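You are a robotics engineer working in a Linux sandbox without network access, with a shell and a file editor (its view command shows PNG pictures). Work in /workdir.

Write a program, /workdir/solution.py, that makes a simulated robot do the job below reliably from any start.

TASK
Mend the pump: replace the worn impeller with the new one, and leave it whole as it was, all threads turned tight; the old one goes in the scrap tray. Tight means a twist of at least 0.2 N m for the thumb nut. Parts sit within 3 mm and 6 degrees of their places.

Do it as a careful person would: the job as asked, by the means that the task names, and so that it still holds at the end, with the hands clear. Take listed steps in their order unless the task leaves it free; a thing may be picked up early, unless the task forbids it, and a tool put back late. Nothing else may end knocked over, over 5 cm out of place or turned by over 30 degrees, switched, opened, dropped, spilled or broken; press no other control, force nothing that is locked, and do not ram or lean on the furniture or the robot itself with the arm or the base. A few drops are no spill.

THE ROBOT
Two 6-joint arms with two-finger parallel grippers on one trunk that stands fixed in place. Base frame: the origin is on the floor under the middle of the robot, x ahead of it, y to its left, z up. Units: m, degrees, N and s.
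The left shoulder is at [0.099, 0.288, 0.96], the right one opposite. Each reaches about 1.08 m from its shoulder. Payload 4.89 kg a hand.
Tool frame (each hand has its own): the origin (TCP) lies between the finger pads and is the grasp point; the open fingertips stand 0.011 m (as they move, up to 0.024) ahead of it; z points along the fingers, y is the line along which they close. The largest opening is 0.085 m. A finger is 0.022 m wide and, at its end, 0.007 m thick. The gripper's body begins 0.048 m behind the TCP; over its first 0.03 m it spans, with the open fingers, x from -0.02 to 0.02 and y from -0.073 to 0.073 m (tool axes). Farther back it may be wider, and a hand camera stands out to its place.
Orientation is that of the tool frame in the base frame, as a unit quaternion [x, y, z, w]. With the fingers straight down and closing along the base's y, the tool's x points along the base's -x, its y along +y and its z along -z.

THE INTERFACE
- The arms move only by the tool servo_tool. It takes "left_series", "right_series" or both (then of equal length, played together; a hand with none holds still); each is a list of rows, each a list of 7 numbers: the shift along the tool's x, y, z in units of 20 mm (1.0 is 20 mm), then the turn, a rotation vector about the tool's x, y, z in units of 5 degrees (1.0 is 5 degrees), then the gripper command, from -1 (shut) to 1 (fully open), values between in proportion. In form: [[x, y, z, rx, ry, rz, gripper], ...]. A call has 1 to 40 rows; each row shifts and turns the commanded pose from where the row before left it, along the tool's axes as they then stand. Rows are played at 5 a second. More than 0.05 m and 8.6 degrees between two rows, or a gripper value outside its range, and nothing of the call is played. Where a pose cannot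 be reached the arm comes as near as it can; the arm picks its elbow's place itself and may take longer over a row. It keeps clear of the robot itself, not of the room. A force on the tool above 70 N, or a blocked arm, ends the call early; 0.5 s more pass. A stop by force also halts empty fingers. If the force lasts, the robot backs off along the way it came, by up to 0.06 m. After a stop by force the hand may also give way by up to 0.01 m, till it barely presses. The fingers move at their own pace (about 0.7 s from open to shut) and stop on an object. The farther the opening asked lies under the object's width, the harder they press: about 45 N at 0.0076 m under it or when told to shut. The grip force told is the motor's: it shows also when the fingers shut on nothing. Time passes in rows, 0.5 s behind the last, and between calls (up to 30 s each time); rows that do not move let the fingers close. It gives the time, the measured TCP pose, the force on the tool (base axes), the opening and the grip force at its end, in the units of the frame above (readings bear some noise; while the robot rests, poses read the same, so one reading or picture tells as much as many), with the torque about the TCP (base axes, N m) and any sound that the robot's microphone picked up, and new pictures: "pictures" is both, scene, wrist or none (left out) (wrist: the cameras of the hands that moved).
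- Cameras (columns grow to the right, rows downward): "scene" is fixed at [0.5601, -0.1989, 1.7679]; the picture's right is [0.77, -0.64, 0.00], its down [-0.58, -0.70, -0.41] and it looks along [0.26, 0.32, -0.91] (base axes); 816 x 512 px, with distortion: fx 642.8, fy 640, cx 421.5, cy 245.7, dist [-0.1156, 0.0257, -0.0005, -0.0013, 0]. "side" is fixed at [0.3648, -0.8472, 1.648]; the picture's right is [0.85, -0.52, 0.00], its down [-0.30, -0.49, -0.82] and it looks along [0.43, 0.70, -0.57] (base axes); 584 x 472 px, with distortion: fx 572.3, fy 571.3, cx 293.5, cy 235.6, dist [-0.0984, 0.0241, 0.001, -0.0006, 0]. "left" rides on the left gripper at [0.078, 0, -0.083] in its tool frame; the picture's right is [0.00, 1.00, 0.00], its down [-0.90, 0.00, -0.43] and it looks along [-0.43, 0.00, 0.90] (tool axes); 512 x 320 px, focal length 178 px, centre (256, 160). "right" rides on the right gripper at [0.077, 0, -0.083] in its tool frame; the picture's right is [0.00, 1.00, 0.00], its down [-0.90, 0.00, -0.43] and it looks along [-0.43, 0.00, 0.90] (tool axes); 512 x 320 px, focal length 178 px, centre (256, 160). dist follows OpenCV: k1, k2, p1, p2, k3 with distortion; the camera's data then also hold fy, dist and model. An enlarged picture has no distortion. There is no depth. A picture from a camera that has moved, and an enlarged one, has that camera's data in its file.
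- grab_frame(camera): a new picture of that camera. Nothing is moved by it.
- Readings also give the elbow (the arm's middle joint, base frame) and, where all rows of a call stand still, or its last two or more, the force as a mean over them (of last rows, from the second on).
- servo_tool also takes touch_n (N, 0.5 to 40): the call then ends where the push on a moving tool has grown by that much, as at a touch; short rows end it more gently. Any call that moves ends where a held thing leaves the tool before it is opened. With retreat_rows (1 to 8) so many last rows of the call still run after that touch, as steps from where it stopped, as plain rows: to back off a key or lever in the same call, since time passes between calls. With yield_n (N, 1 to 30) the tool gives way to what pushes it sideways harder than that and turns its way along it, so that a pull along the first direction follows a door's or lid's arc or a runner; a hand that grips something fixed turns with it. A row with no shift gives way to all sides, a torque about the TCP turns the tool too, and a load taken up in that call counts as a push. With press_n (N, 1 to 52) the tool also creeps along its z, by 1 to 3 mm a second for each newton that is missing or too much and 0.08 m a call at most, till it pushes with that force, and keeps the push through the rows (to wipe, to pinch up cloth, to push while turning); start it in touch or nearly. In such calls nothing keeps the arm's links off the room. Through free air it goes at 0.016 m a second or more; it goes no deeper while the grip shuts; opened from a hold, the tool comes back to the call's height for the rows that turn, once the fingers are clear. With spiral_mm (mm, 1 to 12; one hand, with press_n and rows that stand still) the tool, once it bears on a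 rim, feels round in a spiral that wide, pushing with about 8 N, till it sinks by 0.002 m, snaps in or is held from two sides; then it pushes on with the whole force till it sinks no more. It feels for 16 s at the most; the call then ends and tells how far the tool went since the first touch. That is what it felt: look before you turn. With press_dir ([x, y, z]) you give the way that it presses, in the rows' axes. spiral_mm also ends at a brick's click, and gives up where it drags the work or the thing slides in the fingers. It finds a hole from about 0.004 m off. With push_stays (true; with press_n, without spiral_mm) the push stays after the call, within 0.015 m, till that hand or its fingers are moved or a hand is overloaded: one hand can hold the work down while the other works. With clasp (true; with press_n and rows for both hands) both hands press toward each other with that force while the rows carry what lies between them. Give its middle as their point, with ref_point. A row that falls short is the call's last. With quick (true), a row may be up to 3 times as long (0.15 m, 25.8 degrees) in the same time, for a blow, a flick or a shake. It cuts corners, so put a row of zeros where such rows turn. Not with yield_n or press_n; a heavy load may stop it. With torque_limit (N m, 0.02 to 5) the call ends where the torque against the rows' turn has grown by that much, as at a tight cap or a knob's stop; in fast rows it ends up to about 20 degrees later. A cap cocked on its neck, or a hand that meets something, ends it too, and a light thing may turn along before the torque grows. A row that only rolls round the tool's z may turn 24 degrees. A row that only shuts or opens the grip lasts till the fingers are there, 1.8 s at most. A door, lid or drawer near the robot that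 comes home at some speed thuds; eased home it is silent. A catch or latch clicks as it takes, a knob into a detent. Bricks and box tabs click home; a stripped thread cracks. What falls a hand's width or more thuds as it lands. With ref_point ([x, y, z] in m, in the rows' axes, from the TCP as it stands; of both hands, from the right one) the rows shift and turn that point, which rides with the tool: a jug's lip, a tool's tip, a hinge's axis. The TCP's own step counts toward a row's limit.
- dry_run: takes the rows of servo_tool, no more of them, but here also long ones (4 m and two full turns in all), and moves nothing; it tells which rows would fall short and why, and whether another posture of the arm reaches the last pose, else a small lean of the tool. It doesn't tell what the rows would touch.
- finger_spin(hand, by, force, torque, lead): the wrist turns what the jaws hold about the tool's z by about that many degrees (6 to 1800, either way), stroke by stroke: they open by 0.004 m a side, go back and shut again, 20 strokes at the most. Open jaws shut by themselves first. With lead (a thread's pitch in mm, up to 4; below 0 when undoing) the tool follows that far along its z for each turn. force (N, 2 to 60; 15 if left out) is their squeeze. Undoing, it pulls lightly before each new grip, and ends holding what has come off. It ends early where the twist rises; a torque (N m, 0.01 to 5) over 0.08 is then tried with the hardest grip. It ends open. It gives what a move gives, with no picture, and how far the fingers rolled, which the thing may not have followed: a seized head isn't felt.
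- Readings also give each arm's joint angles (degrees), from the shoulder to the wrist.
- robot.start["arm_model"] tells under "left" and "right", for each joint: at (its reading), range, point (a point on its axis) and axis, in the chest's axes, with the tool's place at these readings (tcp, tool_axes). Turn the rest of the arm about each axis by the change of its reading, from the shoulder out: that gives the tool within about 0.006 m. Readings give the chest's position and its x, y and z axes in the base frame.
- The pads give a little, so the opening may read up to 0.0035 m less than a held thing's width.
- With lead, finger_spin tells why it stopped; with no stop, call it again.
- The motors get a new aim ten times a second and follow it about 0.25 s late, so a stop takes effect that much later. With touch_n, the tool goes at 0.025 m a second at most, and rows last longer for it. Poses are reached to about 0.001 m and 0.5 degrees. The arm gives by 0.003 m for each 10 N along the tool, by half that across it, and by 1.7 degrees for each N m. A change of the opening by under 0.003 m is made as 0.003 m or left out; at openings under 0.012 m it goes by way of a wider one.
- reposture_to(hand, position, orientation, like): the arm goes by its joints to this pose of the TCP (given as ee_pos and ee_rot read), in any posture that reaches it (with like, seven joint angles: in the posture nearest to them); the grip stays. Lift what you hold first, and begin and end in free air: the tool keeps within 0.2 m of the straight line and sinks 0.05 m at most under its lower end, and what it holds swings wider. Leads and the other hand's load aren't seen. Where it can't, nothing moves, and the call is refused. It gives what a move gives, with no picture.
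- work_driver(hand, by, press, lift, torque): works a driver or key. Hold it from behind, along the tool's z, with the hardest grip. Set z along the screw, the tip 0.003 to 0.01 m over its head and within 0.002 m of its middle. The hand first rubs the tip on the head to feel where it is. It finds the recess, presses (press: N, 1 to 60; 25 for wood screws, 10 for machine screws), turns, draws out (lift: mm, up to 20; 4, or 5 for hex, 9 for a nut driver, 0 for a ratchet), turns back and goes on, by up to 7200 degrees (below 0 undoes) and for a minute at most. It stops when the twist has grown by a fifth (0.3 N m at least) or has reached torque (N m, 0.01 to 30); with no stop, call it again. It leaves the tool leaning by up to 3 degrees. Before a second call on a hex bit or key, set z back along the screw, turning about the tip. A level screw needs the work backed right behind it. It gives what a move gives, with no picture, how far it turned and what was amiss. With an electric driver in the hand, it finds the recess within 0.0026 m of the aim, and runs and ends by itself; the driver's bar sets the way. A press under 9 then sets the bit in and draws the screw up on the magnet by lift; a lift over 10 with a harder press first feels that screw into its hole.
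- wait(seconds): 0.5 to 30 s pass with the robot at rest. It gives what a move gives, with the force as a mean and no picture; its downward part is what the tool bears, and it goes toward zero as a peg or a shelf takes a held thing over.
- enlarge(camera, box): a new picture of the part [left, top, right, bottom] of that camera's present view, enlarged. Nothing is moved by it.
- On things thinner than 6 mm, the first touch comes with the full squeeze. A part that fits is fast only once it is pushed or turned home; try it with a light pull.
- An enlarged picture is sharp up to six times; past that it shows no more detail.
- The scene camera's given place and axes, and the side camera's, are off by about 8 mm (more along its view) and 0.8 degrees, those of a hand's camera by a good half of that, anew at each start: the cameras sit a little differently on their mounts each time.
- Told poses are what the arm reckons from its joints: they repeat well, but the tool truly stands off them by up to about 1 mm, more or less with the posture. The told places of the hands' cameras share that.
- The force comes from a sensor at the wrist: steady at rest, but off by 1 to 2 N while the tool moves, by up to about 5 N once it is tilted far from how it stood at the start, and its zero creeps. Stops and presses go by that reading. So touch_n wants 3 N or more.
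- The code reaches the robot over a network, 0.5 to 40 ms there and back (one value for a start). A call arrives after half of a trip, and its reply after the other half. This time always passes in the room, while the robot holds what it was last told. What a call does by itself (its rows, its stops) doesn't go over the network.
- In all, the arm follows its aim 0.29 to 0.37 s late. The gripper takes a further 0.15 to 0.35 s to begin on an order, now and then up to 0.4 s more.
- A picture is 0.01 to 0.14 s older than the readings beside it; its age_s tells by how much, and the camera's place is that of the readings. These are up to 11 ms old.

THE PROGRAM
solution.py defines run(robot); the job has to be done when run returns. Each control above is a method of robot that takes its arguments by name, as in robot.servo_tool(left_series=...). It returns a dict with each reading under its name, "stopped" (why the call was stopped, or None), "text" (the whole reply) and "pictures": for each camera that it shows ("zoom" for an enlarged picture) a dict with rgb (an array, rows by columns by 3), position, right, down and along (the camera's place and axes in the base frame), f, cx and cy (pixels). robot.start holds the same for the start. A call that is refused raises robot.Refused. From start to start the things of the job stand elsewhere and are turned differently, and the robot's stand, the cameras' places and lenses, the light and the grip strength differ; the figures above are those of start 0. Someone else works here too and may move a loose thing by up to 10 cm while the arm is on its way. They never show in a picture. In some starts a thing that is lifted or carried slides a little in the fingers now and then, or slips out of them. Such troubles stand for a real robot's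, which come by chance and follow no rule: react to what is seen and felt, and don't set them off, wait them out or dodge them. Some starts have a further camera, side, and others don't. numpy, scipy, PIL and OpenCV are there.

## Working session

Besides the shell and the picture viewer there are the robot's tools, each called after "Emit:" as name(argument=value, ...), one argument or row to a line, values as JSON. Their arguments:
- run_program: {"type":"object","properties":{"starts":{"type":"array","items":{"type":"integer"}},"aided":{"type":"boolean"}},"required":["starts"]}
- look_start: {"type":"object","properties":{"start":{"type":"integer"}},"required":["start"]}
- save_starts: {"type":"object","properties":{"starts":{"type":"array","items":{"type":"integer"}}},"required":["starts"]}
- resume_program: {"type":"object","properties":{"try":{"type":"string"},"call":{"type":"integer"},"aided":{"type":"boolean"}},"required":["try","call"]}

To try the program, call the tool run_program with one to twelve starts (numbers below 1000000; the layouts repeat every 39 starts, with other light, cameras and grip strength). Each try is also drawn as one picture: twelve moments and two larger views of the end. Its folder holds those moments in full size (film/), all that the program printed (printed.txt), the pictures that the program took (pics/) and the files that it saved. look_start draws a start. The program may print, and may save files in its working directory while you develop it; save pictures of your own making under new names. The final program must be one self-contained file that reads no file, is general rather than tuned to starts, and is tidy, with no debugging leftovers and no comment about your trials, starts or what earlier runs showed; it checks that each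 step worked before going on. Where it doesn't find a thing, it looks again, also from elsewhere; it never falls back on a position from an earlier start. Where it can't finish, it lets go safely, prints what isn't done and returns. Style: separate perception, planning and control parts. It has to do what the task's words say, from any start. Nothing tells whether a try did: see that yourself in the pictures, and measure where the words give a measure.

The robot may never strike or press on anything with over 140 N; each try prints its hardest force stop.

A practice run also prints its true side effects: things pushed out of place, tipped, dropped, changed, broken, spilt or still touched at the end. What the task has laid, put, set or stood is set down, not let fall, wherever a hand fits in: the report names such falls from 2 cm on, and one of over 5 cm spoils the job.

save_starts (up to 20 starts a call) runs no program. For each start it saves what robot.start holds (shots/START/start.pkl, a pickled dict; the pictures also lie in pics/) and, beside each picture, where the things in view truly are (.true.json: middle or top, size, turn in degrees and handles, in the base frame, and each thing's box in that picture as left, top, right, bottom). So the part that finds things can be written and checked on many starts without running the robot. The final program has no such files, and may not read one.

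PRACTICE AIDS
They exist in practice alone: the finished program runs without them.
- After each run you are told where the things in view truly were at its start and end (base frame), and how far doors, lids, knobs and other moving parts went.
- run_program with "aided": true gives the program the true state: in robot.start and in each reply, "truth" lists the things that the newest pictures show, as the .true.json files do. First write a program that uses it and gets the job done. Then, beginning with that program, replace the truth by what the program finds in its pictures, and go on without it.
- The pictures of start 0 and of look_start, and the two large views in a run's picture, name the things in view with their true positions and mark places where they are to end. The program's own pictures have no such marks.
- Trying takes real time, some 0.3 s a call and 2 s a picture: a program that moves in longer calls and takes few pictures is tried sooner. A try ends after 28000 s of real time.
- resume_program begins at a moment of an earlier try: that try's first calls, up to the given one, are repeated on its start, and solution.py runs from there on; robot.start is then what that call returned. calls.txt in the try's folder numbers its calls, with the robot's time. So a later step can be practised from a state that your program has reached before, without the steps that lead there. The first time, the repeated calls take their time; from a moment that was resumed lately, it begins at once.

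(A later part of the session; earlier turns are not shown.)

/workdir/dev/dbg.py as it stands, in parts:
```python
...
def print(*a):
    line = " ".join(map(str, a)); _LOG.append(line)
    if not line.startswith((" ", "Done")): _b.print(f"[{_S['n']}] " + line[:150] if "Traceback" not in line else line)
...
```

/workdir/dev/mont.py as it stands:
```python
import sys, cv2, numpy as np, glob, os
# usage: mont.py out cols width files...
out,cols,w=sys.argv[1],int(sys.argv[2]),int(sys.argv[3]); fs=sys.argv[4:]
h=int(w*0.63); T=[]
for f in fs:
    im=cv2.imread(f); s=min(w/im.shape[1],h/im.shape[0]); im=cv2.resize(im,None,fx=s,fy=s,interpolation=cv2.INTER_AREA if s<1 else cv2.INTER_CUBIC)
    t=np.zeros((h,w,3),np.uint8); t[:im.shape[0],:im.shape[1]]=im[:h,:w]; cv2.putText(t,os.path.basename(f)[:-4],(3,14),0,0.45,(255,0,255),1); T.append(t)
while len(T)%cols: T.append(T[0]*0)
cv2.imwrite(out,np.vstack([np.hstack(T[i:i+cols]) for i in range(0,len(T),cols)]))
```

```bash
cd /workdir && sed -n 1400,1760p solution.py
```

```text
            if chosen is None:
                raise Setback(f"the {thing.name} cannot be taken as it lies")
            arm, grip = chosen
            self.hover(arm, thing, grip)
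            with thing.reached_for(grip):
                view = arm.camera.view(thing.shape, thing.place, 0.015)
                seen = fit([view], thing.shape, thing.place, LOOSE / 5, 3 * MM)
                if seen.share < 0.7 * GOOD_FIT:
                    raise thing.in_doubt("is not seen ahead of the fingers")
            thing.place = seen.place
            self.grasp(arm, thing, grip)
            self.put_aside(arm, [arm])
        raise Setback(f"the {thing.name} will not stand")

    def hover(self, arm, thing, grip):
        if arm.load is None:
            arm.set_fingers(opening_for(thing.shape, grip))
        with thing.reached_for(grip):
            self.travel(arm, withdrawn(thing.place @ grip, HOVER))

    def approach(self, thing, plan):
        """Hover over a thing until it is seen standing where the plan has it; gives that plan."""
        for _ in range(8):
            self.retrieve(thing)
            arm, grip = chosen = plan()
            self.hover(arm, thing, grip)
            expected = thing.place
            if (self.sight(arm, thing) and apart(thing.place, expected) < 8 * MM
                    and abs(wrapped(yaw_of(thing.place) - yaw_of(expected))) < 10):
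                return chosen
        raise Setback(f"the {thing.name} could not be pinned down")

    def reach_down(self, arm, thing, grip):
        """From hovering over a thing, bring the open fingers round it."""
        goal = thing.place @ grip
        depth = finger_tip(arm.gap) - apply(inv(grip), thing.shape.points)[:, 2].min()
        with thing.reached_for(grip):
            arm.settle(arm.reach.drawn_in(withdrawn(goal, min(depth + 8 * MM, HOVER))), 0.8 * MM)
            if arm.feel(goal, 4 * MM) and norm(arm.tool[:3, 3] - goal[:3, 3]) > 4 * MM:
                raise thing.in_doubt("is not reached, as the fingers met something")

    def grasp(self, arm, thing, grip):
        """From hovering over a thing, take hold of it, if a last look shows it between the fingers."""
        self.reach_down(arm, thing, grip)
        view = arm.camera.view(thing.shape, thing.place, 8 * MM)
        if fit([view], thing.shape, thing.place, LOOSE / 5, 2 * MM).share < 0.8 * GOOD_FIT:
            raise thing.in_doubt("is not seen between the fingers")
        arm.shut_on(thing)
        self.lift(arm, thing)

    def lift(self, arm, thing):
        arm.take_up(thing)
        if arm.feel(raised(arm.tool, 0.024), 5 * MM, 15):
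            arm.release(arm.gap + 9 * MM)
            raise thing.in_doubt("does not come away")

    def take(self, thing, arms, tilts, goals=None):
        """Take a thing so that it can be brought to one of the goals, by way of the bench if need be."""
        def plan():
            nonlocal direct
            in_pump = thing.over_seat()
            around = NO_OBSTACLES if in_pump else self.surroundings(thing)
            chosen = plan_grasp(arms, thing, (0,) if in_pump else tilts, around, goals, worst=4)
            direct = chosen is not None
            chosen = chosen or plan_grasp(self.arms, thing, (0,) if in_pump else TILTS, around)
            if chosen is None:
                raise Unfinished(f"the {thing.name} lies out of reach")
            return chosen

        direct = False
        for _ in range(3):
            arm, grip = self.approach(thing, plan)
            self.grasp(arm, thing, grip)
            if direct:
                return arm
            self.put_aside(arm, self.arms)
        raise Setback(f"no good grip on the {thing.name} was found")

    def bring_over(self, arm, goals, height):
        """Carry the held thing to this height over the handiest of the goals; gives that goal."""
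        goal, cost = plan_release(arm.reach, arm.load.shape, arm.hold, goals, self.surroundings(arm.load))
        if cost == np.inf:
            raise Setback(f"the {arm.load.name} cannot be brought there as it is held")
        self.travel(arm, raised(goal, height) @ inv(arm.hold))
        return goal

    def set_down(self, arm, spot):
        """Lower the held thing, as upright as the hand can turn it, until it rests at the spot; see how it stands."""
        thing, height = arm.load, TALLEST_PART + 5 * MM
        goals = resting_poses(thing.shape, arm.hold, spot, range(0, 360, 15))
        if thing.shape is COVER:   # the wrist could not turn it to its seat from all the way round
            goals = [goal for goal in goals if goal[:3, 0] @ thing.seat[:3, 0] > -0.5]
        self.bring_over(arm, goals, height)
        seen = self.check_hold(arm)
        goal, = resting_poses(thing.shape, arm.hold, spot, [yaw_of(arm.tool)])
        arm.move(arm.reach.drawn_in(raised(goal, height) @ inv(arm.hold)), 0.015)
        if not arm.feel(raised(goal, -0.015) @ inv(arm.hold), 4 * MM):
            raise Setback(f"the {thing.name} found nothing to stand on")
        early = thing.place[2, 3] - goal[2, 3]
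        if seen and early > 12 * MM:
            self.bench.keep_off(goal, thing.shape.radius)
            raise Setback(f"something is in the way of the {thing.name}")
        arm.release(opening_for(thing.shape, inv(arm.hold)))
        thing.place = raised(goal, early if seen and early > 5 * MM else 0)
        thing.lost = thing.askew()
        self.back_off(arm, HOVER)
        if not thing.lost and not self.sight(arm, thing):
            raise Setback(f"the {thing.name} does not stand where it was put")

    def put_aside(self, arm, arms):
        """Put the held thing on a free place of the bench that these arms reach."""
        thing, reaches = arm.load, [each.reach for each in arms]
        self.set_down(arm, free_spot(self.bench, thing.shape, self.obstacles(thing), reaches, thing.place))

    def recover(self):
        """After a setback: get the hand clear, and put whatever it holds on the bench."""
        arm = self.working
        if arm is None:
            return
        if arm.load is None:
            arm.set_fingers(max(arm.opening, arm.gap + 9 * MM))
        with suppress(Setback):
            self.back_off(arm)
        self.straighten(arm)
        if arm.load is not None:
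            self.put_aside(arm, {arm, self.arms[0]})

    def leave(self):
        """Let go safely and take the hand away."""
        self.recover()
        if self.working is not None:
            self.rest(self.working)


class Repair:
    """The steps of the job. Each checks its result, and can be begun anew after a setback."""

    def __init__(self, robot):
        self.shop, self.mishaps = Workshop(robot), (Setback, robot.Refused)
        self.arm = None   # the arm that works at the pump
        self.nuts = [Thing("first nut", NUT), Thing("second nut", NUT)]
        self.cover, self.plate = Thing("cover", COVER), Thing("inlet plate", PLATE)
        self.worn, self.new = Thing("worn impeller", WORN_IMPELLER), Thing("new impeller", NEW_IMPELLER)
        self.tray = Thing("scrap tray", TRAY)

    def steps(self):
        def each(words, step, parts):
            return [(words.format(part.name), partial(step, part)) for part in parts]

        return [("find the pump, the new impeller and the tray", self.get_ready),
                *each("take off the {}", self.take_off, [*self.nuts, self.cover]),
                ("take off the inlet plate", self.take_off_plate),
                ("put the worn impeller in the scrap tray", self.scrap),
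                *each("fit the {}", self.fit_part, [self.new, self.plate, self.cover]),
                ("make sure of the inlet plate", self.make_sure_of_plate),
                ("start the first nut", partial(self.run_down, self.nuts[0], 5)),
                *each("screw down the {}", self.screw_down, self.nuts[::-1]),
                ("tighten both nuts", self.tighten_nuts)]

    def attempt(self, step):
        for number in range(ATTEMPTS):
            try:
                if number:
                    self.shop.recover()
                return step()
            except self.mishaps as setback:
                print(f"Setback: {setback}.")
        raise Unfinished("there were too many setbacks")

    def get_ready(self):
        shop = self.shop
        view = shop.survey()
        self.arm, pump = shop.arms[0], shop.pump
        seats = {self.nuts[0]: (STUD_Y, NUT_Z), self.nuts[1]: (-STUD_Y, NUT_Z),
                 self.cover: (0, COVER_Z), self.plate: (0, PLATE_Z), self.worn: (0, IMPELLER_Z)}
        for part, (y, z) in seats.items():
            part.place = part.seat = pump.place @ pose((0, y * MM, z * MM))
        for thing in (self.new, self.tray):
            thing.place = shop.spot(view, thing, pump.place, 0.7)
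            if thing.place is None:
                thing.place, thing.lost = pump.place, True
                shop.seek(thing)
        shop.bench = Bench(view, pump.place, [pump, self.new, self.tray])
        pump.shape = PUMP_BODY
        shop.things += [*seats, self.new, self.tray]

    def reach_for_nut(self, nut):
        """Bring the open fingers round a nut on its stud; tells whether it is on its stud."""
        def plan():
            return self.arm, inv(nut.place) @ self.arm.reach.twisted(apply(nut.place @ grip_pose(NUT, 0), (0, 0, 0)), 0)

        self.shop.retrieve(nut)
        if nut.over_seat():
            _, grip = self.shop.approach(nut, plan)
        if nut.over_seat():
            self.arm.set_fingers(NUT_OPENING)
            self.shop.reach_down(self.arm, nut, grip)
        return nut.over_seat()

    def unscrew(self, nut):
        """With the fingers round a nut on its stud, undo it and lift it off."""
        arm = self.arm
        for _ in range(12):
            arm.regrip_nut(nut, -MAX_TWIST)
            if arm.undo_stroke():
                nut.place = arm.tool @ inv(grip_pose(NUT, 0))
                return self.shop.lift(arm, nut)
            nut.place = raised(nut.seat, min(nut.height_over_seat() + STROKE_RISE, THREAD_LENGTH))
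        raise nut.in_doubt("does not come off")

    def take_off(self, part):
        shop, arm = self.shop, self.arm
        shop.retrieve(part)
        if clearance(part.outline(), shop.surroundings(part)) > 0.015:
            return
        if part.shape is NUT and self.reach_for_nut(part):
            self.unscrew(part)
        else:
            arm = shop.take(part, shop.arms, TILTS)
        shop.put_aside(arm, {arm, self.arm})

    def take_off_plate(self):
        """The plate may stick in the cover, which then stands on it; it goes back into the pump with the cover."""
        shop, plate = self.shop, self.plate
        if plate.over_seat() and self.cover.place[2, 3] > shop.level() + 5 * MM:
            shop.travel(self.arm, shop.viewpoint(self.arm, plate.seat, plate.shape.height + HOVER))
            if not shop.sight(self.arm, plate):
                print("The inlet plate has come away with the cover, and is left in it.")
                return shop.things.remove(plate)
        self.take_off(plate)

    def make_sure_of_plate(self):
        """If the plate was left in the cover and has dropped out of it since, fit it by itself."""
        shop, plate = self.shop, self.plate
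        if plate not in shop.things and any(place is not None for place in shop.spot_from_afar(plate, plate.seat)):
            self.attempt(partial(self.take_off, self.cover))
            shop.things.append(plate)
            for part in (plate, self.cover):
                self.attempt(partial(self.fit_part, part))

    def in_tray(self):
        inside = apply(inv(self.tray.place), self.worn.place[:3, 3])
        return (abs(inside[:2]) < TRAY_INSIDE - 0.02).all() and abs(inside[2] - TRAY_FLOOR) < 5 * MM

    def scrap(self):
        shop, worn, tray = self.shop, self.worn, self.tray

        def floor():
            return tray.place[:3, 3] + [0, 0, TRAY_FLOOR]

        def plan():
            goal, cost = plan_release(arm.reach, worn.shape, arm.hold, any_yaw(floor()), shop.bench.strangers)
            if cost == np.inf:
                raise Setback("the tray has moved out of this hand's reach")
            return arm, inv(tray.place) @ raised(goal, 0.02) @ inv(arm.hold)

        if self.new.seat is None:
            shop.approach(worn, lambda: plan_grasp([self.arm], worn, (0,), NO_OBSTACLES))
            if not worn.over_seat():
                raise Setback("the worn impeller is not to be seen on its shaft")
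            self.new.seat = worn.seat = upright(worn.seat[:3, 3], yaw_of(worn.place))
        shop.retrieve(tray)
        arm = shop.take(worn, shop.arms, TILTS, any_yaw(floor()))
        shop.approach(tray, plan)
        shop.set_down(arm, floor())
        if not (shop.sight(arm, tray) and self.in_tray()):
            raise Setback("the worn impeller is not seen in the tray")

    def insert(self, part, entry, rest=0.0):
        """Lower a part into its seat, from this height over it down to the height where it comes to rest."""
        shop, arm = self.shop, self.arm
        shop.take(part, [arm], (0,), seat_poses(part))
        goal = shop.bring_over(arm, seat_poses(part), entry + 0.012)
        for _ in range(3):
            if not shop.check_hold(arm) or lean_of(arm.tool @ arm.hold) > 8:
                raise Setback(f"the {part.name} does not sit in the fingers as it should")
            arm.settle(raised(goal, entry + 4 * MM) @ inv(arm.hold))
            arm.feel(raised(goal, rest - 4 * MM) @ inv(arm.hold))
            if part.place[2, 3] > goal[2, 3] + rest + 2.5 * MM:
                arm.wriggle()
            if part.place[2, 3] < goal[2, 3] + rest + 2.5 * MM:
                arm.release(NUT_OPENING if part.shape is NUT else opening_for(part.shape, inv(arm.hold)))
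                part.place = raised(goal, rest)
                return
            arm.move(raised(arm.tool, goal[2, 3] + entry + 0.012 - part.place[2, 3]), 0.01)
        raise Setback(f"the {part.name} does not go into its place")

    def check_seated(self, part):
        def sits_right(place):
            turn = wrapped(yaw_of(place) - yaw_of(expected), part.shape.period) if part.shape.period else 0
            return norm(place[:3, 3] - expected[:3, 3]) < 2.7 * MM and max(lean_of(place), abs(turn)) < 5

        shop, arm, expected = self.shop, self.arm, part.place
        shop.back_off(arm)
        shop.travel(arm, shop.viewpoint(arm, expected, grip_pose(part.shape, 0)[2, 3] + HOVER))
        view = arm.camera.view(part.shape, expected, 0.01)
        place = find(view, part.shape, expected, 5 * MM, play=LOOSE, count=2)
        if place is None:
            raise part.in_doubt("is not seen in its place")
        centred = fit([view], part.shape, upright(expected[:3, 3], yaw_of(place)), CENTRED, 3 * MM)
        if not sits_right(place) and not (centred.share > GOOD_FIT and sits_right(centred.place)):
            raise part.in_doubt("does not sit right")

    def fit_part(self, part):
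        if part in self.shop.things:
            self.insert(part, {NEW_IMPELLER: 21 * MM, PLATE: 11 * MM, COVER: 20 * MM}[part.shape])
            self.check_seated(part)

    def run_down(self, nut, strokes):
        """Set a nut on its stud if need be and turn it down by so many strokes at most; tells whether it is snug."""
        arm, snug = self.arm, False
        if not self.reach_for_nut(nut):
            self.insert(nut, (STUD_TOP - NUT_Z) * MM, THREAD_LENGTH)
        while strokes and not snug:
            arm.regrip_nut(nut, MAX_TWIST)
            snug, strokes = arm.tighten_stroke(), strokes - 1
            nut.place = raised(nut.seat, 0 if snug else max(nut.height_over_seat() - STROKE_RISE, 0))
        arm.set_fingers(NUT_OPENING)
        return snug

    def screw_down(self, nut):
        if not self.run_down(nut, 10):
            raise nut.in_doubt("does not get snug")
        self.check_seated(nut)

    def tighten(self, nut):
        """Tighten a nut until it bears the twist; tells whether it did so without giving way."""
        if not self.reach_for_nut(nut):
            raise Setback(f"the {nut.name} is not on its stud")
        for grips in range(6):
            self.arm.regrip_nut(nut, 90)
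            bears, at_once = self.arm.tighten()
            if at_once or (bears and grips):
                self.arm.set_fingers(NUT_OPENING)
                nut.place = nut.seat
                self.check_seated(nut)
                return at_once and not grips
        raise nut.in_doubt("does not get tight")

    def tighten_nuts(self):
        """Go from nut to nut until tightening the one has left the other tight."""
        self.tighten(self.nuts[0])
        for nut in self.nuts[::-1] * 2:
            if self.tighten(nut):
                break


def run(robot):
    repair = Repair(robot)
    steps = repair.steps()
    try:
        while steps:
            repair.attempt(steps[0][1])
            print(f"Done: {steps.pop(0)[0]}.")
    except Unfinished as reason:
        print(f"Giving up, as {reason}. Not done: {'; '.join(name for name, _ in steps)}.")
    try:
        repair.attempt(repair.shop.leave)
    except Unfinished as reason:
        print(f"The hand could not be taken away, as {reason}.")
```

```bash
cd /workdir && tail -c 200 src/d_control.py | cat -A | tail -4; printf '\n\n' >> src/d_control.py; dev/build.sh clean; grep -n -B4 "^# The job" solution.py; awk 'length>120' solution.py | wc -l; md5sum solution.py; cp -r src dev/src_023
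```

```text
rolling_rows(-170, 0, 4.5), torque_limit=TIGHT)$
        at_once = bool(stopped) and twist - self.reach.twist(self.tool) < 22$
        return at_once or abs(self.torque - torque) > 0.8 * TIGHT, at_once$
1761 solution.py
1147-        return at_once or abs(self.torque - torque) > 0.8 * TIGHT, at_once
1148-
1149-
1150-# ======================================================================================
1151:# The job
0
35547e2edc868f8f3429396cceac2ddb  solution.py
```

Emit:
run_program(
  starts=[20,21,22,23,24,25,26,27,28,29,30,31],
  aided=false,
)

```text
start 20: the program ran to its end; ended at 873 s after 451 calls; force stops 0; side effects: none; picture: runs/023_start20/film.png
truly, at the start (base frame, m): new impeller middle [0.751, 0.028, 0.739], turned 24.0 degrees; pump cover middle [0.829, 0.16, 0.821], turned -90.0 degrees; thumb nut middle [0.835, 0.22, 0.809], turned -90.0 degrees; thumb nut middle [0.835, 0.1, 0.809], turned -90.0 degrees; scrap tray top [0.855, -0.28, 0.729], turned -90.0 degrees; scrap tray middle [0.855, -0.28, 0.737], turned -90.0 degrees
truly, at the end (base frame, m): new impeller middle [0.835, 0.159, 0.791], turned 0.0 degrees; pump cover middle [0.829, 0.159, 0.821], turned -90.0 degrees; thumb nut middle [0.835, 0.22, 0.81], turned -22.0 degrees; thumb nut middle [0.835, 0.1, 0.809], turned 178.0 degrees; worn impeller middle [0.857, -0.28, 0.743], turned -90.0 degrees; scrap tray top [0.855, -0.28, 0.729], turned -90.0 degrees
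Done: find the pump, the new impeller and the tray.
Done: take off the first nut.
Done: take off the second nut.
Done: take off the cover.
Done: take off the inlet plate.
Setback: the worn impeller slipped out of the fingers.
Looking for the worn impeller.
Done: put the worn impeller in the scrap tray.
Done: fit the new impeller.
Done: fit the inlet plate.
Setback: the cover does not sit in the fingers as it should.
Done: fit the cover.
Done: make sure of the inlet plate.
Done: start the first nut.
Done: screw down the second nut.
Done: screw down the first nut.
Done: tighten both nuts.

start 21: the program ran to its end; ended at 764 s after 417 calls; force stops 0; side effects: none; picture: runs/023_start21/film.png
truly, at the start (base frame, m): new impeller middle [0.699, 0.037, 0.739], turned -6.0 degrees; pump cover middle [0.829, 0.21, 0.821], turned -90.0 degrees; thumb nut middle [0.835, 0.27, 0.809], turned -90.0 degrees; thumb nut middle [0.835, 0.15, 0.809], turned -90.0 degrees; scrap tray top [0.855, -0.23, 0.729], turned -90.0 degrees; scrap tray middle [0.855, -0.23, 0.737], turned -90.0 degrees
truly, at the end (base frame, m): new impeller middle [0.835, 0.209, 0.791], turned 0.0 degrees; inlet plate middle [0.835, 0.21, 0.799], turned -75.0 degrees; pump cover middle [0.829, 0.209, 0.821], turned -90.0 degrees; thumb nut middle [0.835, 0.27, 0.81], turned -9.0 degrees; thumb nut middle [0.835, 0.15, 0.809], turned 160.0 degrees; worn impeller middle [0.855, -0.23, 0.743], turned -180.0 degrees; scrap tray top [0.855, -0.23, 0.729], turned -90.0 degrees
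Done: find the pump, the new impeller and the tray.
Done: take off the first nut.
Done: take off the second nut.
Done: take off the cover.
Done: take off the inlet plate.
Done: put the worn impeller in the scrap tray.
Done: fit the new impeller.
Setback: the inlet plate is not seen between the fingers.
Looking for the inlet plate.
Done: fit the inlet plate.
Done: fit the cover.
Done: make sure of the inlet plate.
Done: start the first nut.
Done: screw down the second nut.
Done: screw down the first nut.
Done: tighten both nuts.

start 22: the program ran to its end; ended at 882 s after 464 calls; force stops 0; side effects: none; picture: runs/023_start22/film.png
truly, at the start (base frame, m): new impeller middle [0.912, 0.012, 0.739], turned -37.0 degrees; pump cover middle [0.879, 0.16, 0.821], turned -90.0 degrees; thumb nut middle [0.885, 0.22, 0.809], turned -90.0 degrees; thumb nut middle [0.885, 0.1, 0.809], turned -90.0 degrees; scrap tray top [0.905, -0.28, 0.729], turned -90.0 degrees
truly, at the end (base frame, m): new impeller middle [0.885, 0.16, 0.791], turned 0.0 degrees; inlet plate middle [0.885, 0.16, 0.799], turned -91.0 degrees; pump cover middle [0.879, 0.159, 0.821], turned -90.0 degrees; thumb nut middle [0.885, 0.22, 0.81], turned -13.0 degrees; thumb nut middle [0.885, 0.1, 0.809], turned 168.0 degrees; worn impeller middle [0.905, -0.28, 0.743], turned -90.0 degrees; scrap tray top [0.905, -0.28, 0.729], turned -90.0 degrees
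Done: find the pump, the new impeller and the tray.
Done: take off the first nut.
Setback: the second nut slipped out of the fingers.
Looking for the second nut.
Done: take off the second nut.
Done: take off the cover.
Done: take off the inlet plate.
Done: put the worn impeller in the scrap tray.
Setback: the new impeller is not seen between the fingers.
Looking for the new impeller.
Done: fit the new impeller.
Done: fit the inlet plate.
Done: fit the cover.
Done: make sure of the inlet plate.
Done: start the first nut.
Done: screw down the second nut.
Done: screw down the first nut.
Done: tighten both nuts.

start 23: the program ran to its end; ended at 763 s after 407 calls; force stops 0; side effects: none; picture: runs/023_start23/film.png
truly, at the start (base frame, m): new impeller middle [0.717, -0.031, 0.739], turned -180.0 degrees; pump cover middle [0.829, 0.06, 0.821], turned -90.0 degrees; thumb nut middle [0.835, 0.12, 0.809], turned -90.0 degrees; thumb nut middle [0.835, 0.0, 0.809], turned -90.0 degrees; scrap tray top [0.756, -0.185, 0.729], turned -91.0 degrees
truly, at the end (base frame, m): new impeller middle [0.835, 0.06, 0.791], turned -180.0 degrees; inlet plate middle [0.835, 0.06, 0.799], turned -90.0 degrees; pump cover middle [0.829, 0.059, 0.821], turned -90.0 degrees; thumb nut middle [0.835, 0.12, 0.81], turned 12.0 degrees; thumb nut middle [0.835, 0.0, 0.809], turned 159.0 degrees; worn impeller middle [0.755, -0.184, 0.743], turned -120.0 degrees; scrap tray top [0.756, -0.185, 0.729], turned -91.0 degrees
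Done: find the pump, the new impeller and the tray.
Done: take off the first nut.
Done: take off the second nut.
Done: take off the cover.
Done: take off the inlet plate.
Setback: the tray has moved out of this hand's reach.
Done: put the worn impeller in the scrap tray.
Looking for the new impeller.
Done: fit the new impeller.
Done: fit the inlet plate.
Done: fit the cover.
Done: make sure of the inlet plate.
Done: start the first nut.
Done: screw down the second nut.
Done: screw down the first nut.
Done: tighten both nuts.

start 24: the program ran to its end; ended at 756 s after 402 calls; force stops 0; side effects: none; picture: runs/023_start24/film.png
truly, at the start (base frame, m): new impeller middle [0.728, 0.077, 0.739], turned 85.0 degrees; pump cover middle [0.879, 0.16, 0.821], turned -90.0 degrees; thumb nut middle [0.885, 0.22, 0.809], turned -90.0 degrees; thumb nut middle [0.885, 0.1, 0.809], turned -90.0 degrees; scrap tray top [0.905, -0.28, 0.729], turned -90.0 degrees; scrap tray middle [0.905, -0.28, 0.737], turned -90.0 degrees
truly, at the end (base frame, m): new impeller middle [0.885, 0.16, 0.791], turned 90.0 degrees; pump cover middle [0.879, 0.159, 0.821], turned -90.0 degrees; thumb nut middle [0.885, 0.22, 0.81], turned -5.0 degrees; thumb nut middle [0.885, 0.1, 0.809], turned 154.0 degrees; worn impeller middle [0.903, -0.28, 0.743], turned -180.0 degrees; scrap tray top [0.905, -0.28, 0.729], turned -90.0 degrees
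Done: find the pump, the new impeller and the tray.
Done: take off the first nut.
Done: take off the second nut.
Done: take off the cover.
Done: take off the inlet plate.
Done: put the worn impeller in the scrap tray.
Done: fit the new impeller.
Done: fit the inlet plate.
Done: fit the cover.
Done: make sure of the inlet plate.
Done: start the first nut.
Done: screw down the second nut.
Done: screw down the first nut.
Done: tighten both nuts.

start 25: the program ran to its end; ended at 778 s after 405 calls; force stops 0; side effects: none; picture: runs/023_start25/film.png
truly, at the start (base frame, m): new impeller middle [0.809, -0.035, 0.739], turned 80.0 degrees; pump cover middle [0.829, 0.16, 0.821], turned -90.0 degrees; thumb nut middle [0.835, 0.22, 0.809], turned -90.0 degrees; thumb nut middle [0.835, 0.1, 0.809], turned -90.0 degrees; scrap tray top [0.855, -0.28, 0.729], turned -90.0 degrees
truly, at the end (base frame, m): new impeller middle [0.835, 0.16, 0.791], turned 90.0 degrees; pump cover middle [0.829, 0.159, 0.821], turned -90.0 degrees; thumb nut middle [0.835, 0.22, 0.81], turned -13.0 degrees; thumb nut middle [0.835, 0.1, 0.809], turned 166.0 degrees; worn impeller middle [0.856, -0.28, 0.743], turned 180.0 degrees; scrap tray top [0.855, -0.28, 0.729], turned -90.0 degrees
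Done: find the pump, the new impeller and the tray.
Done: take off the first nut.
Done: take off the second nut.
Done: take off the cover.
Done: take off the inlet plate.
Done: put the worn impeller in the scrap tray.
Done: fit the new impeller.
Done: fit the inlet plate.
Done: fit the cover.
Done: make sure of the inlet plate.
Done: start the first nut.
Done: screw down the second nut.
Done: screw down the first nut.
Done: tighten both nuts.

start 26: the program ran to its end; ended at 778 s after 406 calls; force stops 0; side effects: none; picture: runs/023_start26/film.png
truly, at the start (base frame, m): new impeller middle [0.812, -0.098, 0.739], turned -67.0 degrees; pump cover middle [0.879, 0.11, 0.821], turned -90.0 degrees; thumb nut middle [0.885, 0.17, 0.809], turned -90.0 degrees; thumb nut middle [0.885, 0.05, 0.809], turned -90.0 degrees; scrap tray top [0.862, -0.249, 0.729], turned 36.0 degrees
truly, at the end (base frame, m): new impeller middle [0.885, 0.11, 0.791], turned 0.0 degrees; pump cover middle [0.879, 0.109, 0.821], turned -90.0 degrees; thumb nut middle [0.885, 0.17, 0.81], turned -12.0 degrees; thumb nut middle [0.885, 0.05, 0.809], turned 164.0 degrees; worn impeller middle [0.86, -0.25, 0.743], turned -180.0 degrees; scrap tray top [0.862, -0.249, 0.729], turned 36.0 degrees
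Done: find the pump, the new impeller and the tray.
Done: take off the first nut.
Done: take off the second nut.
Done: take off the cover.
Done: take off the inlet plate.
Done: put the worn impeller in the scrap tray.
Done: fit the new impeller.
Done: fit the inlet plate.
Done: fit the cover.
Done: make sure of the inlet plate.
Done: start the first nut.
Done: screw down the second nut.
Done: screw down the first nut.
Done: tighten both nuts.

start 27: the program ran to its end; ended at 841 s after 433 calls; force stops 0; side effects: none; picture: runs/023_start27/film.png
truly, at the start (base frame, m): new impeller middle [0.7, -0.109, 0.739], turned 43.0 degrees; inlet plate middle [0.835, 0.16, 0.799], turned -90.0 degrees; pump cover middle [0.829, 0.16, 0.821], turned -90.0 degrees; thumb nut middle [0.835, 0.22, 0.809], turned -90.0 degrees; thumb nut middle [0.835, 0.1, 0.809], turned -90.0 degrees; scrap tray top [0.922, -0.016, 0.729], turned -148.0 degrees
truly, at the end (base frame, m): new impeller middle [0.835, 0.159, 0.791], turned 90.0 degrees; inlet plate middle [0.835, 0.16, 0.799], turned -90.0 degrees; pump cover middle [0.829, 0.159, 0.821], turned -90.0 degrees; thumb nut middle [0.835, 0.22, 0.81], turned -14.0 degrees; thumb nut middle [0.835, 0.1, 0.809], turned 173.0 degrees; worn impeller middle [0.921, -0.017, 0.743], turned -75.0 degrees; scrap tray top [0.922, -0.016, 0.729], turned -148.0 degrees
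Done: find the pump, the new impeller and the tray.
Done: take off the first nut.
Done: take off the second nut.
Done: take off the cover.
Done: take off the inlet plate.
Done: put the worn impeller in the scrap tray.
Done: fit the new impeller.
Done: fit the inlet plate.
Setback: the cover does not sit in the fingers as it should.
Done: fit the cover.
Done: make sure of the inlet plate.
Done: start the first nut.
Done: screw down the second nut.
Done: screw down the first nut.
Done: tighten both nuts.

start 28: the program ran to its end; ended at 900 s after 487 calls; force stops 0; side effects: none; picture: runs/023_start28/film.png
truly, at the start (base frame, m): new impeller middle [0.811, -0.249, 0.739], turned -3.0 degrees; pump cover middle [0.829, 0.11, 0.821], turned -90.0 degrees; thumb nut middle [0.835, 0.17, 0.809], turned -90.0 degrees; thumb nut middle [0.835, 0.05, 0.809], turned -90.0 degrees; scrap tray top [0.729, -0.057, 0.729], turned -16.0 degrees; scrap tray middle [0.729, -0.057, 0.737], turned -16.0 degrees
truly, at the end (base frame, m): new impeller middle [0.835, 0.11, 0.791], turned 90.0 degrees; inlet plate middle [0.835, 0.11, 0.799], turned -90.0 degrees; pump cover middle [0.829, 0.109, 0.821], turned -90.0 degrees; thumb nut middle [0.835, 0.17, 0.81], turned -8.0 degrees; thumb nut middle [0.835, 0.05, 0.809], turned -74.0 degrees; worn impeller middle [0.729, -0.056, 0.743], turned -127.0 degrees; scrap tray top [0.729, -0.057, 0.729], turned -16.0 degrees
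Done: find the pump, the new impeller and the tray.
Done: take off the first nut.
Done: take off the second nut.
Done: take off the cover.
Done: take off the inlet plate.
Done: put the worn impeller in the scrap tray.
Done: fit the new impeller.
Done: fit the inlet plate.
Done: fit the cover.
Done: make sure of the inlet plate.
Done: start the first nut.
Setback: the second nut slipped out of the fingers.
Looking for the second nut.
The second nut lies tilted by 180 degrees.
Setback: the second nut slipped out of the fingers.
Looking for the second nut.
The second nut lies tilted by 179 degrees.
Looking for the second nut.
The second nut lies tilted by 90 degrees.
Done: screw down the second nut.
Done: screw down the first nut.
Done: tighten both nuts.

start 29: the program ran to its end; ended at 758 s after 403 calls; force stops 0; side effects: none; picture: runs/023_start29/film.png
truly, at the start (base frame, m): new impeller middle [0.706, -0.032, 0.739], turned 143.0 degrees; pump cover middle [0.829, 0.16, 0.821], turned -90.0 degrees; thumb nut middle [0.835, 0.22, 0.809], turned -90.0 degrees; thumb nut middle [0.835, 0.1, 0.809], turned -90.0 degrees; scrap tray top [0.855, -0.28, 0.729], turned -90.0 degrees
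truly, at the end (base frame, m): new impeller middle [0.835, 0.16, 0.791], turned -180.0 degrees; pump cover middle [0.829, 0.159, 0.821], turned -90.0 degrees; thumb nut middle [0.835, 0.22, 0.81], turned -37.0 degrees; thumb nut middle [0.835, 0.1, 0.809], turned 176.0 degrees; worn impeller middle [0.853, -0.283, 0.743], turned -90.0 degrees; scrap tray top [0.855, -0.28, 0.729], turned -90.0 degrees
Done: find the pump, the new impeller and the tray.
Done: take off the first nut.
Done: take off the second nut.
Done: take off the cover.
Done: take off the inlet plate.
Done: put the worn impeller in the scrap tray.
Done: fit the new impeller.
Done: fit the inlet plate.
Done: fit the cover.
Done: make sure of the inlet plate.
Done: start the first nut.
Done: screw down the second nut.
Done: screw down the first nut.
Done: tighten both nuts.

start 30: the program ran to its end; ended at 782 s after 419 calls; force stops 0; side effects: none; picture: runs/023_start30/film.png
truly, at the start (base frame, m): new impeller middle [0.793, -0.142, 0.739], turned -72.0 degrees; pump cover middle [0.829, 0.16, 0.821], turned -90.0 degrees; thumb nut middle [0.835, 0.22, 0.809], turned -90.0 degrees; thumb nut middle [0.835, 0.1, 0.809], turned -90.0 degrees; scrap tray top [0.855, -0.28, 0.729], turned -90.0 degrees
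truly, at the end (base frame, m): new impeller middle [0.835, 0.16, 0.791], turned -90.0 degrees; pump cover middle [0.829, 0.16, 0.821], turned -90.0 degrees; thumb nut middle [0.835, 0.22, 0.81], turned -23.0 degrees; thumb nut middle [0.835, 0.1, 0.809], turned 174.0 degrees; worn impeller middle [0.854, -0.28, 0.743], turned -90.0 degrees; scrap tray top [0.855, -0.28, 0.729], turned -90.0 degrees
Done: find the pump, the new impeller and the tray.
Done: take off the first nut.
Done: take off the second nut.
Done: take off the cover.
Done: take off the inlet plate.
Done: put the worn impeller in the scrap tray.
Done: fit the new impeller.
Done: fit the inlet plate.
Done: fit the cover.
Done: make sure of the inlet plate.
Done: start the first nut.
Done: screw down the second nut.
Done: screw down the first nut.
Done: tighten both nuts.

start 31: the program ran to its end; ended at 764 s after 401 calls; force stops 0; side effects: none; picture: runs/023_start31/film.png
truly, at the start (base frame, m): new impeller middle [0.822, -0.01, 0.739], turned -20.0 degrees; pump cover middle [0.829, 0.16, 0.821], turned -90.0 degrees; thumb nut middle [0.835, 0.22, 0.809], turned -90.0 degrees; thumb nut middle [0.835, 0.1, 0.809], turned -90.0 degrees; scrap tray top [0.855, -0.28, 0.729], turned -90.0 degrees; scrap tray middle [0.855, -0.28, 0.737], turned -90.0 degrees
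truly, at the end (base frame, m): new impeller middle [0.835, 0.16, 0.791], turned 0.0 degrees; pump cover middle [0.829, 0.159, 0.821], turned -90.0 degrees; thumb nut middle [0.835, 0.22, 0.81], turned -7.0 degrees; thumb nut middle [0.835, 0.1, 0.809], turned 168.0 degrees; worn impeller middle [0.856, -0.28, 0.743], turned 180.0 degrees; scrap tray top [0.855, -0.28, 0.729], turned -90.0 degrees
Done: find the pump, the new impeller and the tray.
Done: take off the first nut.
Done: take off the second nut.
Done: take off the cover.
Done: take off the inlet plate.
Done: put the worn impeller in the scrap tray.
Done: fit the new impeller.
Done: fit the inlet plate.
Done: fit the cover.
Done: make sure of the inlet plate.
Done: start the first nut.
Done: screw down the second nut.
Done: screw down the first nut.
Done: tighten both nuts.
```

```bash
cd /workdir && ls runs/023_start28 runs/023_start28/film; tail -40 runs/023_start28/calls.txt | cut -c1-260
```

```text
runs/023_start28:
calls.txt
film
film.png
pics
printed.txt
solution.py

runs/023_start28/film:
00_0s.png
01_35s.png
02_79s.png
03_113s.png
04_164s.png
05_228s.png
06_282s.png
07_395s.png
08_547s.png
09_684s.png
10_804s.png
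11_900s.png
448 837.7 s servo_tool
449 838.9 s servo_tool
450 840.0 s servo_tool
451 844.6 s servo_tool
452 844.6 s enlarge
453 846.0 s servo_tool
454 847.0 s servo_tool
455 847.0 s enlarge
456 848.4 s servo_tool
457 849.8 s servo_tool
458 851.7 s servo_tool
459 853.3 s servo_tool
460 854.5 s servo_tool
461 863.6 s servo_tool
462 864.8 s servo_tool
463 866.8 s servo_tool
464 868.0 s servo_tool
465 868.9 s servo_tool
466 870.2 s servo_tool
467 871.6 s servo_tool
468 872.7 s servo_tool
469 875.9 s servo_tool
470 875.9 s enlarge
471 877.3 s servo_tool
472 879.0 s servo_tool
473 879.0 s enlarge
474 880.1 s servo_tool
475 881.5 s servo_tool
476 883.2 s servo_tool
477 884.8 s servo_tool
478 886.3 s servo_tool
479 887.2 s servo_tool
480 888.4 s servo_tool
481 889.6 s servo_tool
482 890.7 s servo_tool
483 894.0 s servo_tool
484 894.0 s enlarge
485 895.1 s servo_tool
486 896.4 s servo_tool
487 900.5 s servo_tool
```

View /workdir/runs/023_start28/film.png

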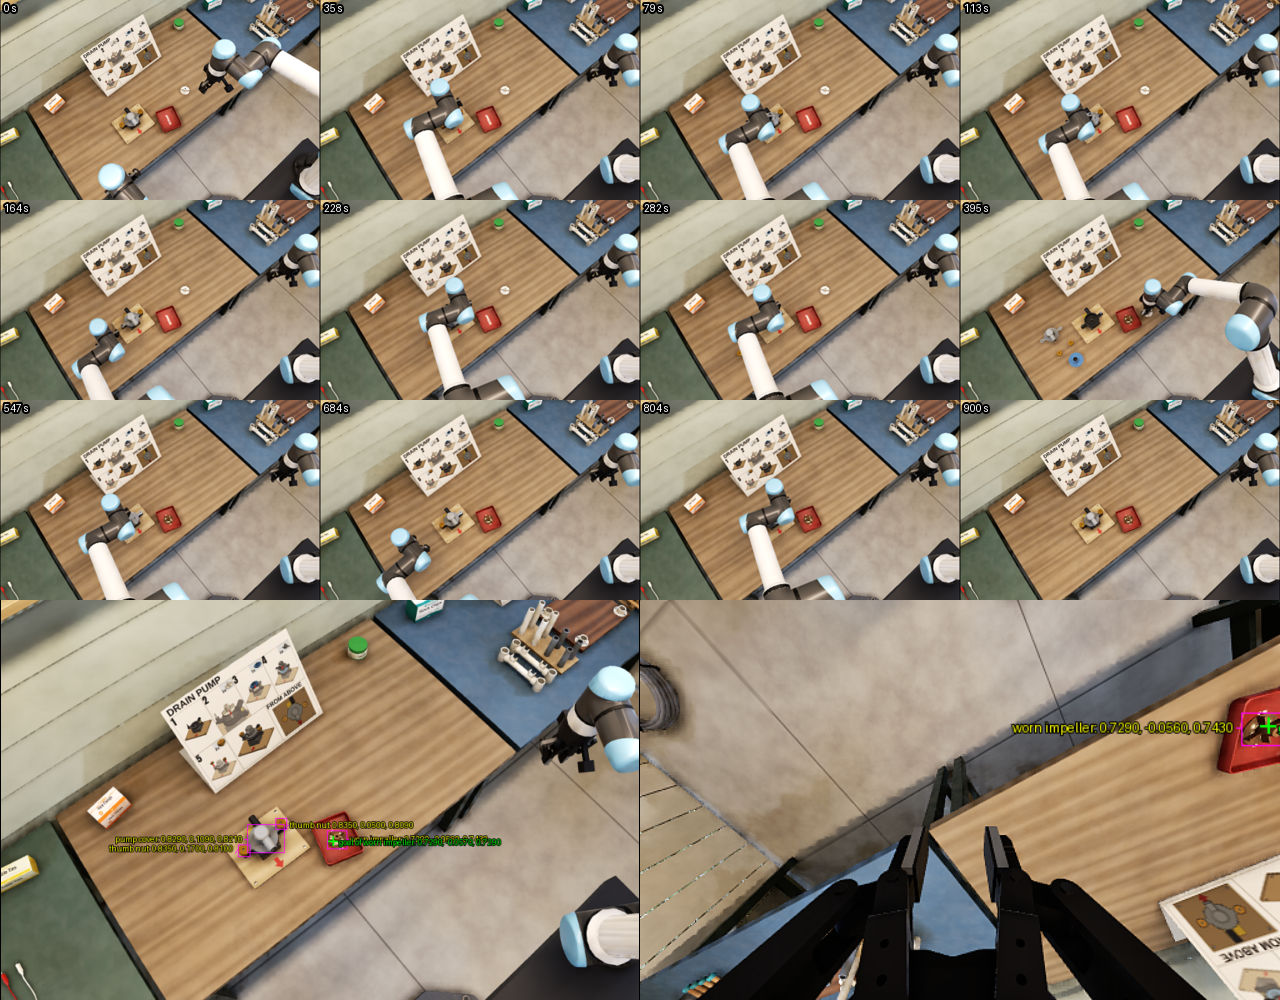

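```bash
cd /workdir && ls runs/023_start28/pics | grep png | tail -12; python3 dev/mont.py dev/m.png 3 420 $(ls runs/023_start28/pics/*.png | tail -6); python3 - <<'E'
import cv2, glob, numpy as np
tiles=[]
for s in range(20,32):
    f=sorted(glob.glob(f'/workdir/runs/023_start{s}/film/*.png'))[-1]
    im=cv2.imread(f); 
    im=cv2.resize(im,(480,int(480*im.shape[0]/im.shape[1])),interpolation=cv2.INTER_AREA)
    im=cv2.copyMakeBorder(im,0,max(0,320-im.shape[0]),0,0,cv2.BORDER_CONSTANT)[:320]
    cv2.putText(im,str(s),(5,25),0,0.8,(0,255,255),2); tiles.append(im)
cv2.imwrite('/workdir/dev/m2.png',np.vstack([np.hstack(tiles[i:i+3]) for i in range(0,12,3)]))
E
```

```text
436_zoom.png
441_zoom.png
444_zoom.png
447_zoom.png
453_zoom.png
490_zoom.png
493_zoom.png
504_zoom.png
508_zoom.png
523_zoom.png
526_zoom.png
538_zoom.png
```

View /workdir/dev/m.png

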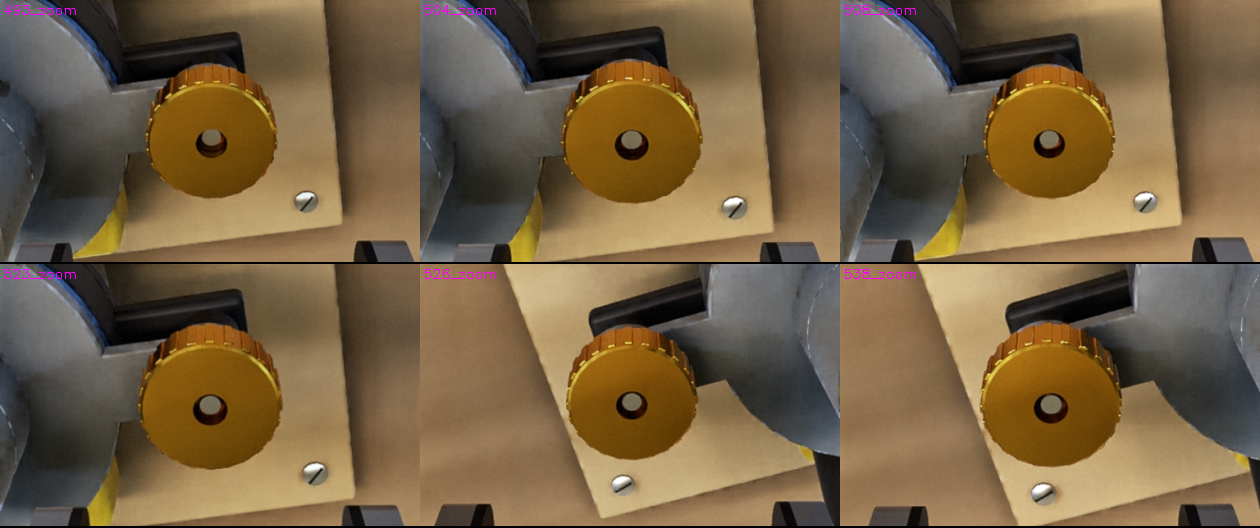

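View /workdir/dev/m2.png

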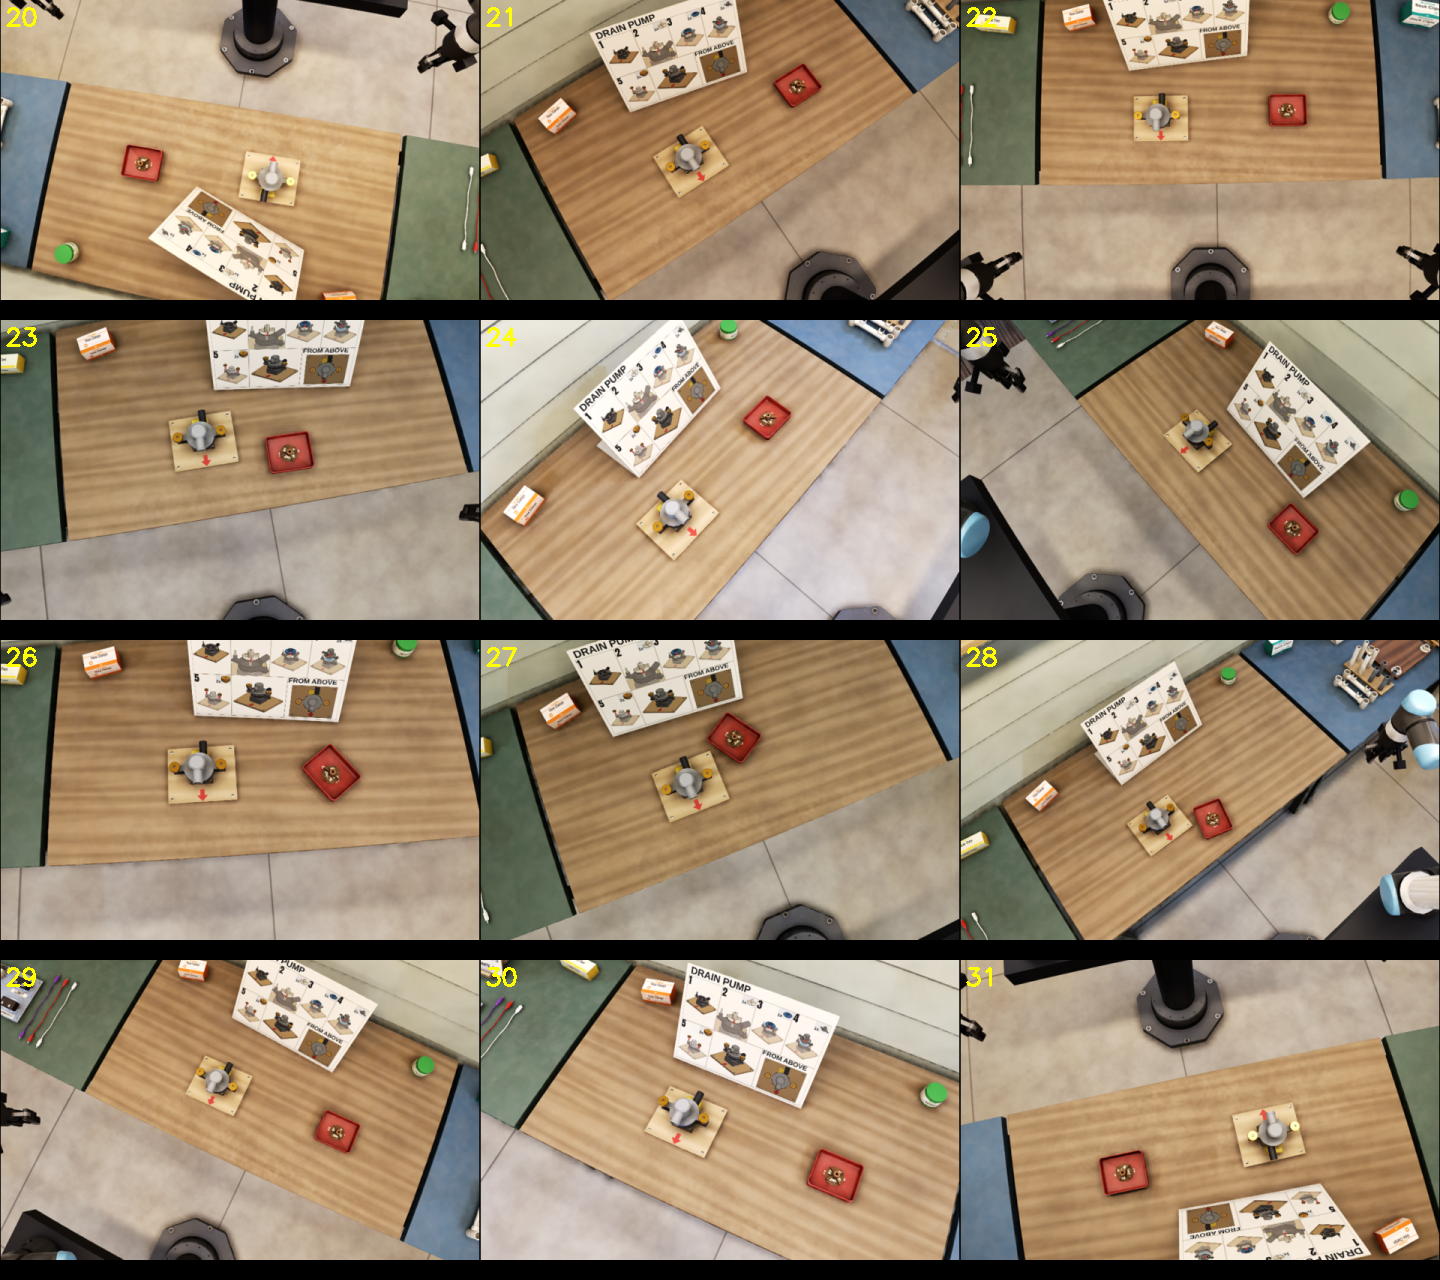

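```bash
cd /workdir && cp solution.py dev/final_023.py && tail -8 runs/023_start24/calls.txt && cat > dev/probe.py <<'E'
import numpy as np
from scipy.spatial.transform import Rotation as R
OPEN = 0.0354/0.0425-1
def run(robot):
    def go(rows, **k): return robot.servo_tool(left_series=rows, **k)
    def yaw(r):
        m=R.from_quat(r['left_ee_rot']).as_matrix(); return np.degrees(np.arctan2(-m[0,1],m[1,1]))
    def nuts():
        t=robot.grab_frame(camera='left').get('truth')
        t=t if isinstance(t,list) else sum((v for v in t.values()),[]) if isinstance(t,dict) else []
        return [e for e in t if 'nut' in str(e)]
    r=robot.start
    print('tcp',r['left_ee_pos'],'gap',r['left_finger_gap'])
    for n in range(2):
        print('before',[ {k:v for k,v in e.items() if k in('middle','turn','turn_deg','turned')} for e in nuts()])
        r=go([[0,0,0,0,0,0,-1]]); r=go([[0,0,0,0,0,0,-1]]*2)
        t0,y0=r['left_ft_torque'][2],yaw(r); turned=0
        print('gap',r['left_finger_gap'])
        for i in range(25):
            r=go([[0,0,0,0,0,0.2,-1]]+[[0,0,0,0,0,0,-1]]*2); turned+=1
            t=r['left_ft_torque'][2]-t0
            print(f'nut {n} cmd {turned} hand {y0-yaw(r):.1f} torque {t:.3f}')
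            if abs(t)>0.24: break
        go([[0,0,0,0,0,-turned/5/3,-1]]*3)
        r=go([[0,0,0,0,0,0,OPEN]])
        print('after',[ {k:v for k,v in e.items() if k in('middle','turn','turn_deg','turned')} for e in nuts()])
        p0=np.array(r['left_ee_pos'])
        r=go([[0,0,-1,0,0,0,OPEN]]*4)
        if n==0:
            m=R.from_quat(r['left_ee_rot']).as_matrix()
            d=m.T@np.array([0,0.12,0])/0.02/6
            r=go([[*map(float,d),0,0,0,OPEN]]*6)
            m=R.from_quat(r['left_ee_rot']).as_matrix()
            d=m.T@(p0+[0,0.12,0]-np.array(r['left_ee_pos']))/0.02/16
            r=go([[*map(float,d),0,0,0,OPEN]]*16,touch_n=5); print('stopped',r['stopped'],r['left_ee_pos'])
E
cp dev/probe.py solution.py
```

```text
395 743.7 s servo_tool
396 745.1 s servo_tool
397 746.2 s servo_tool
398 749.0 s servo_tool
399 749.1 s enlarge
400 750.4 s servo_tool
401 751.9 s servo_tool
402 755.9 s servo_tool
```

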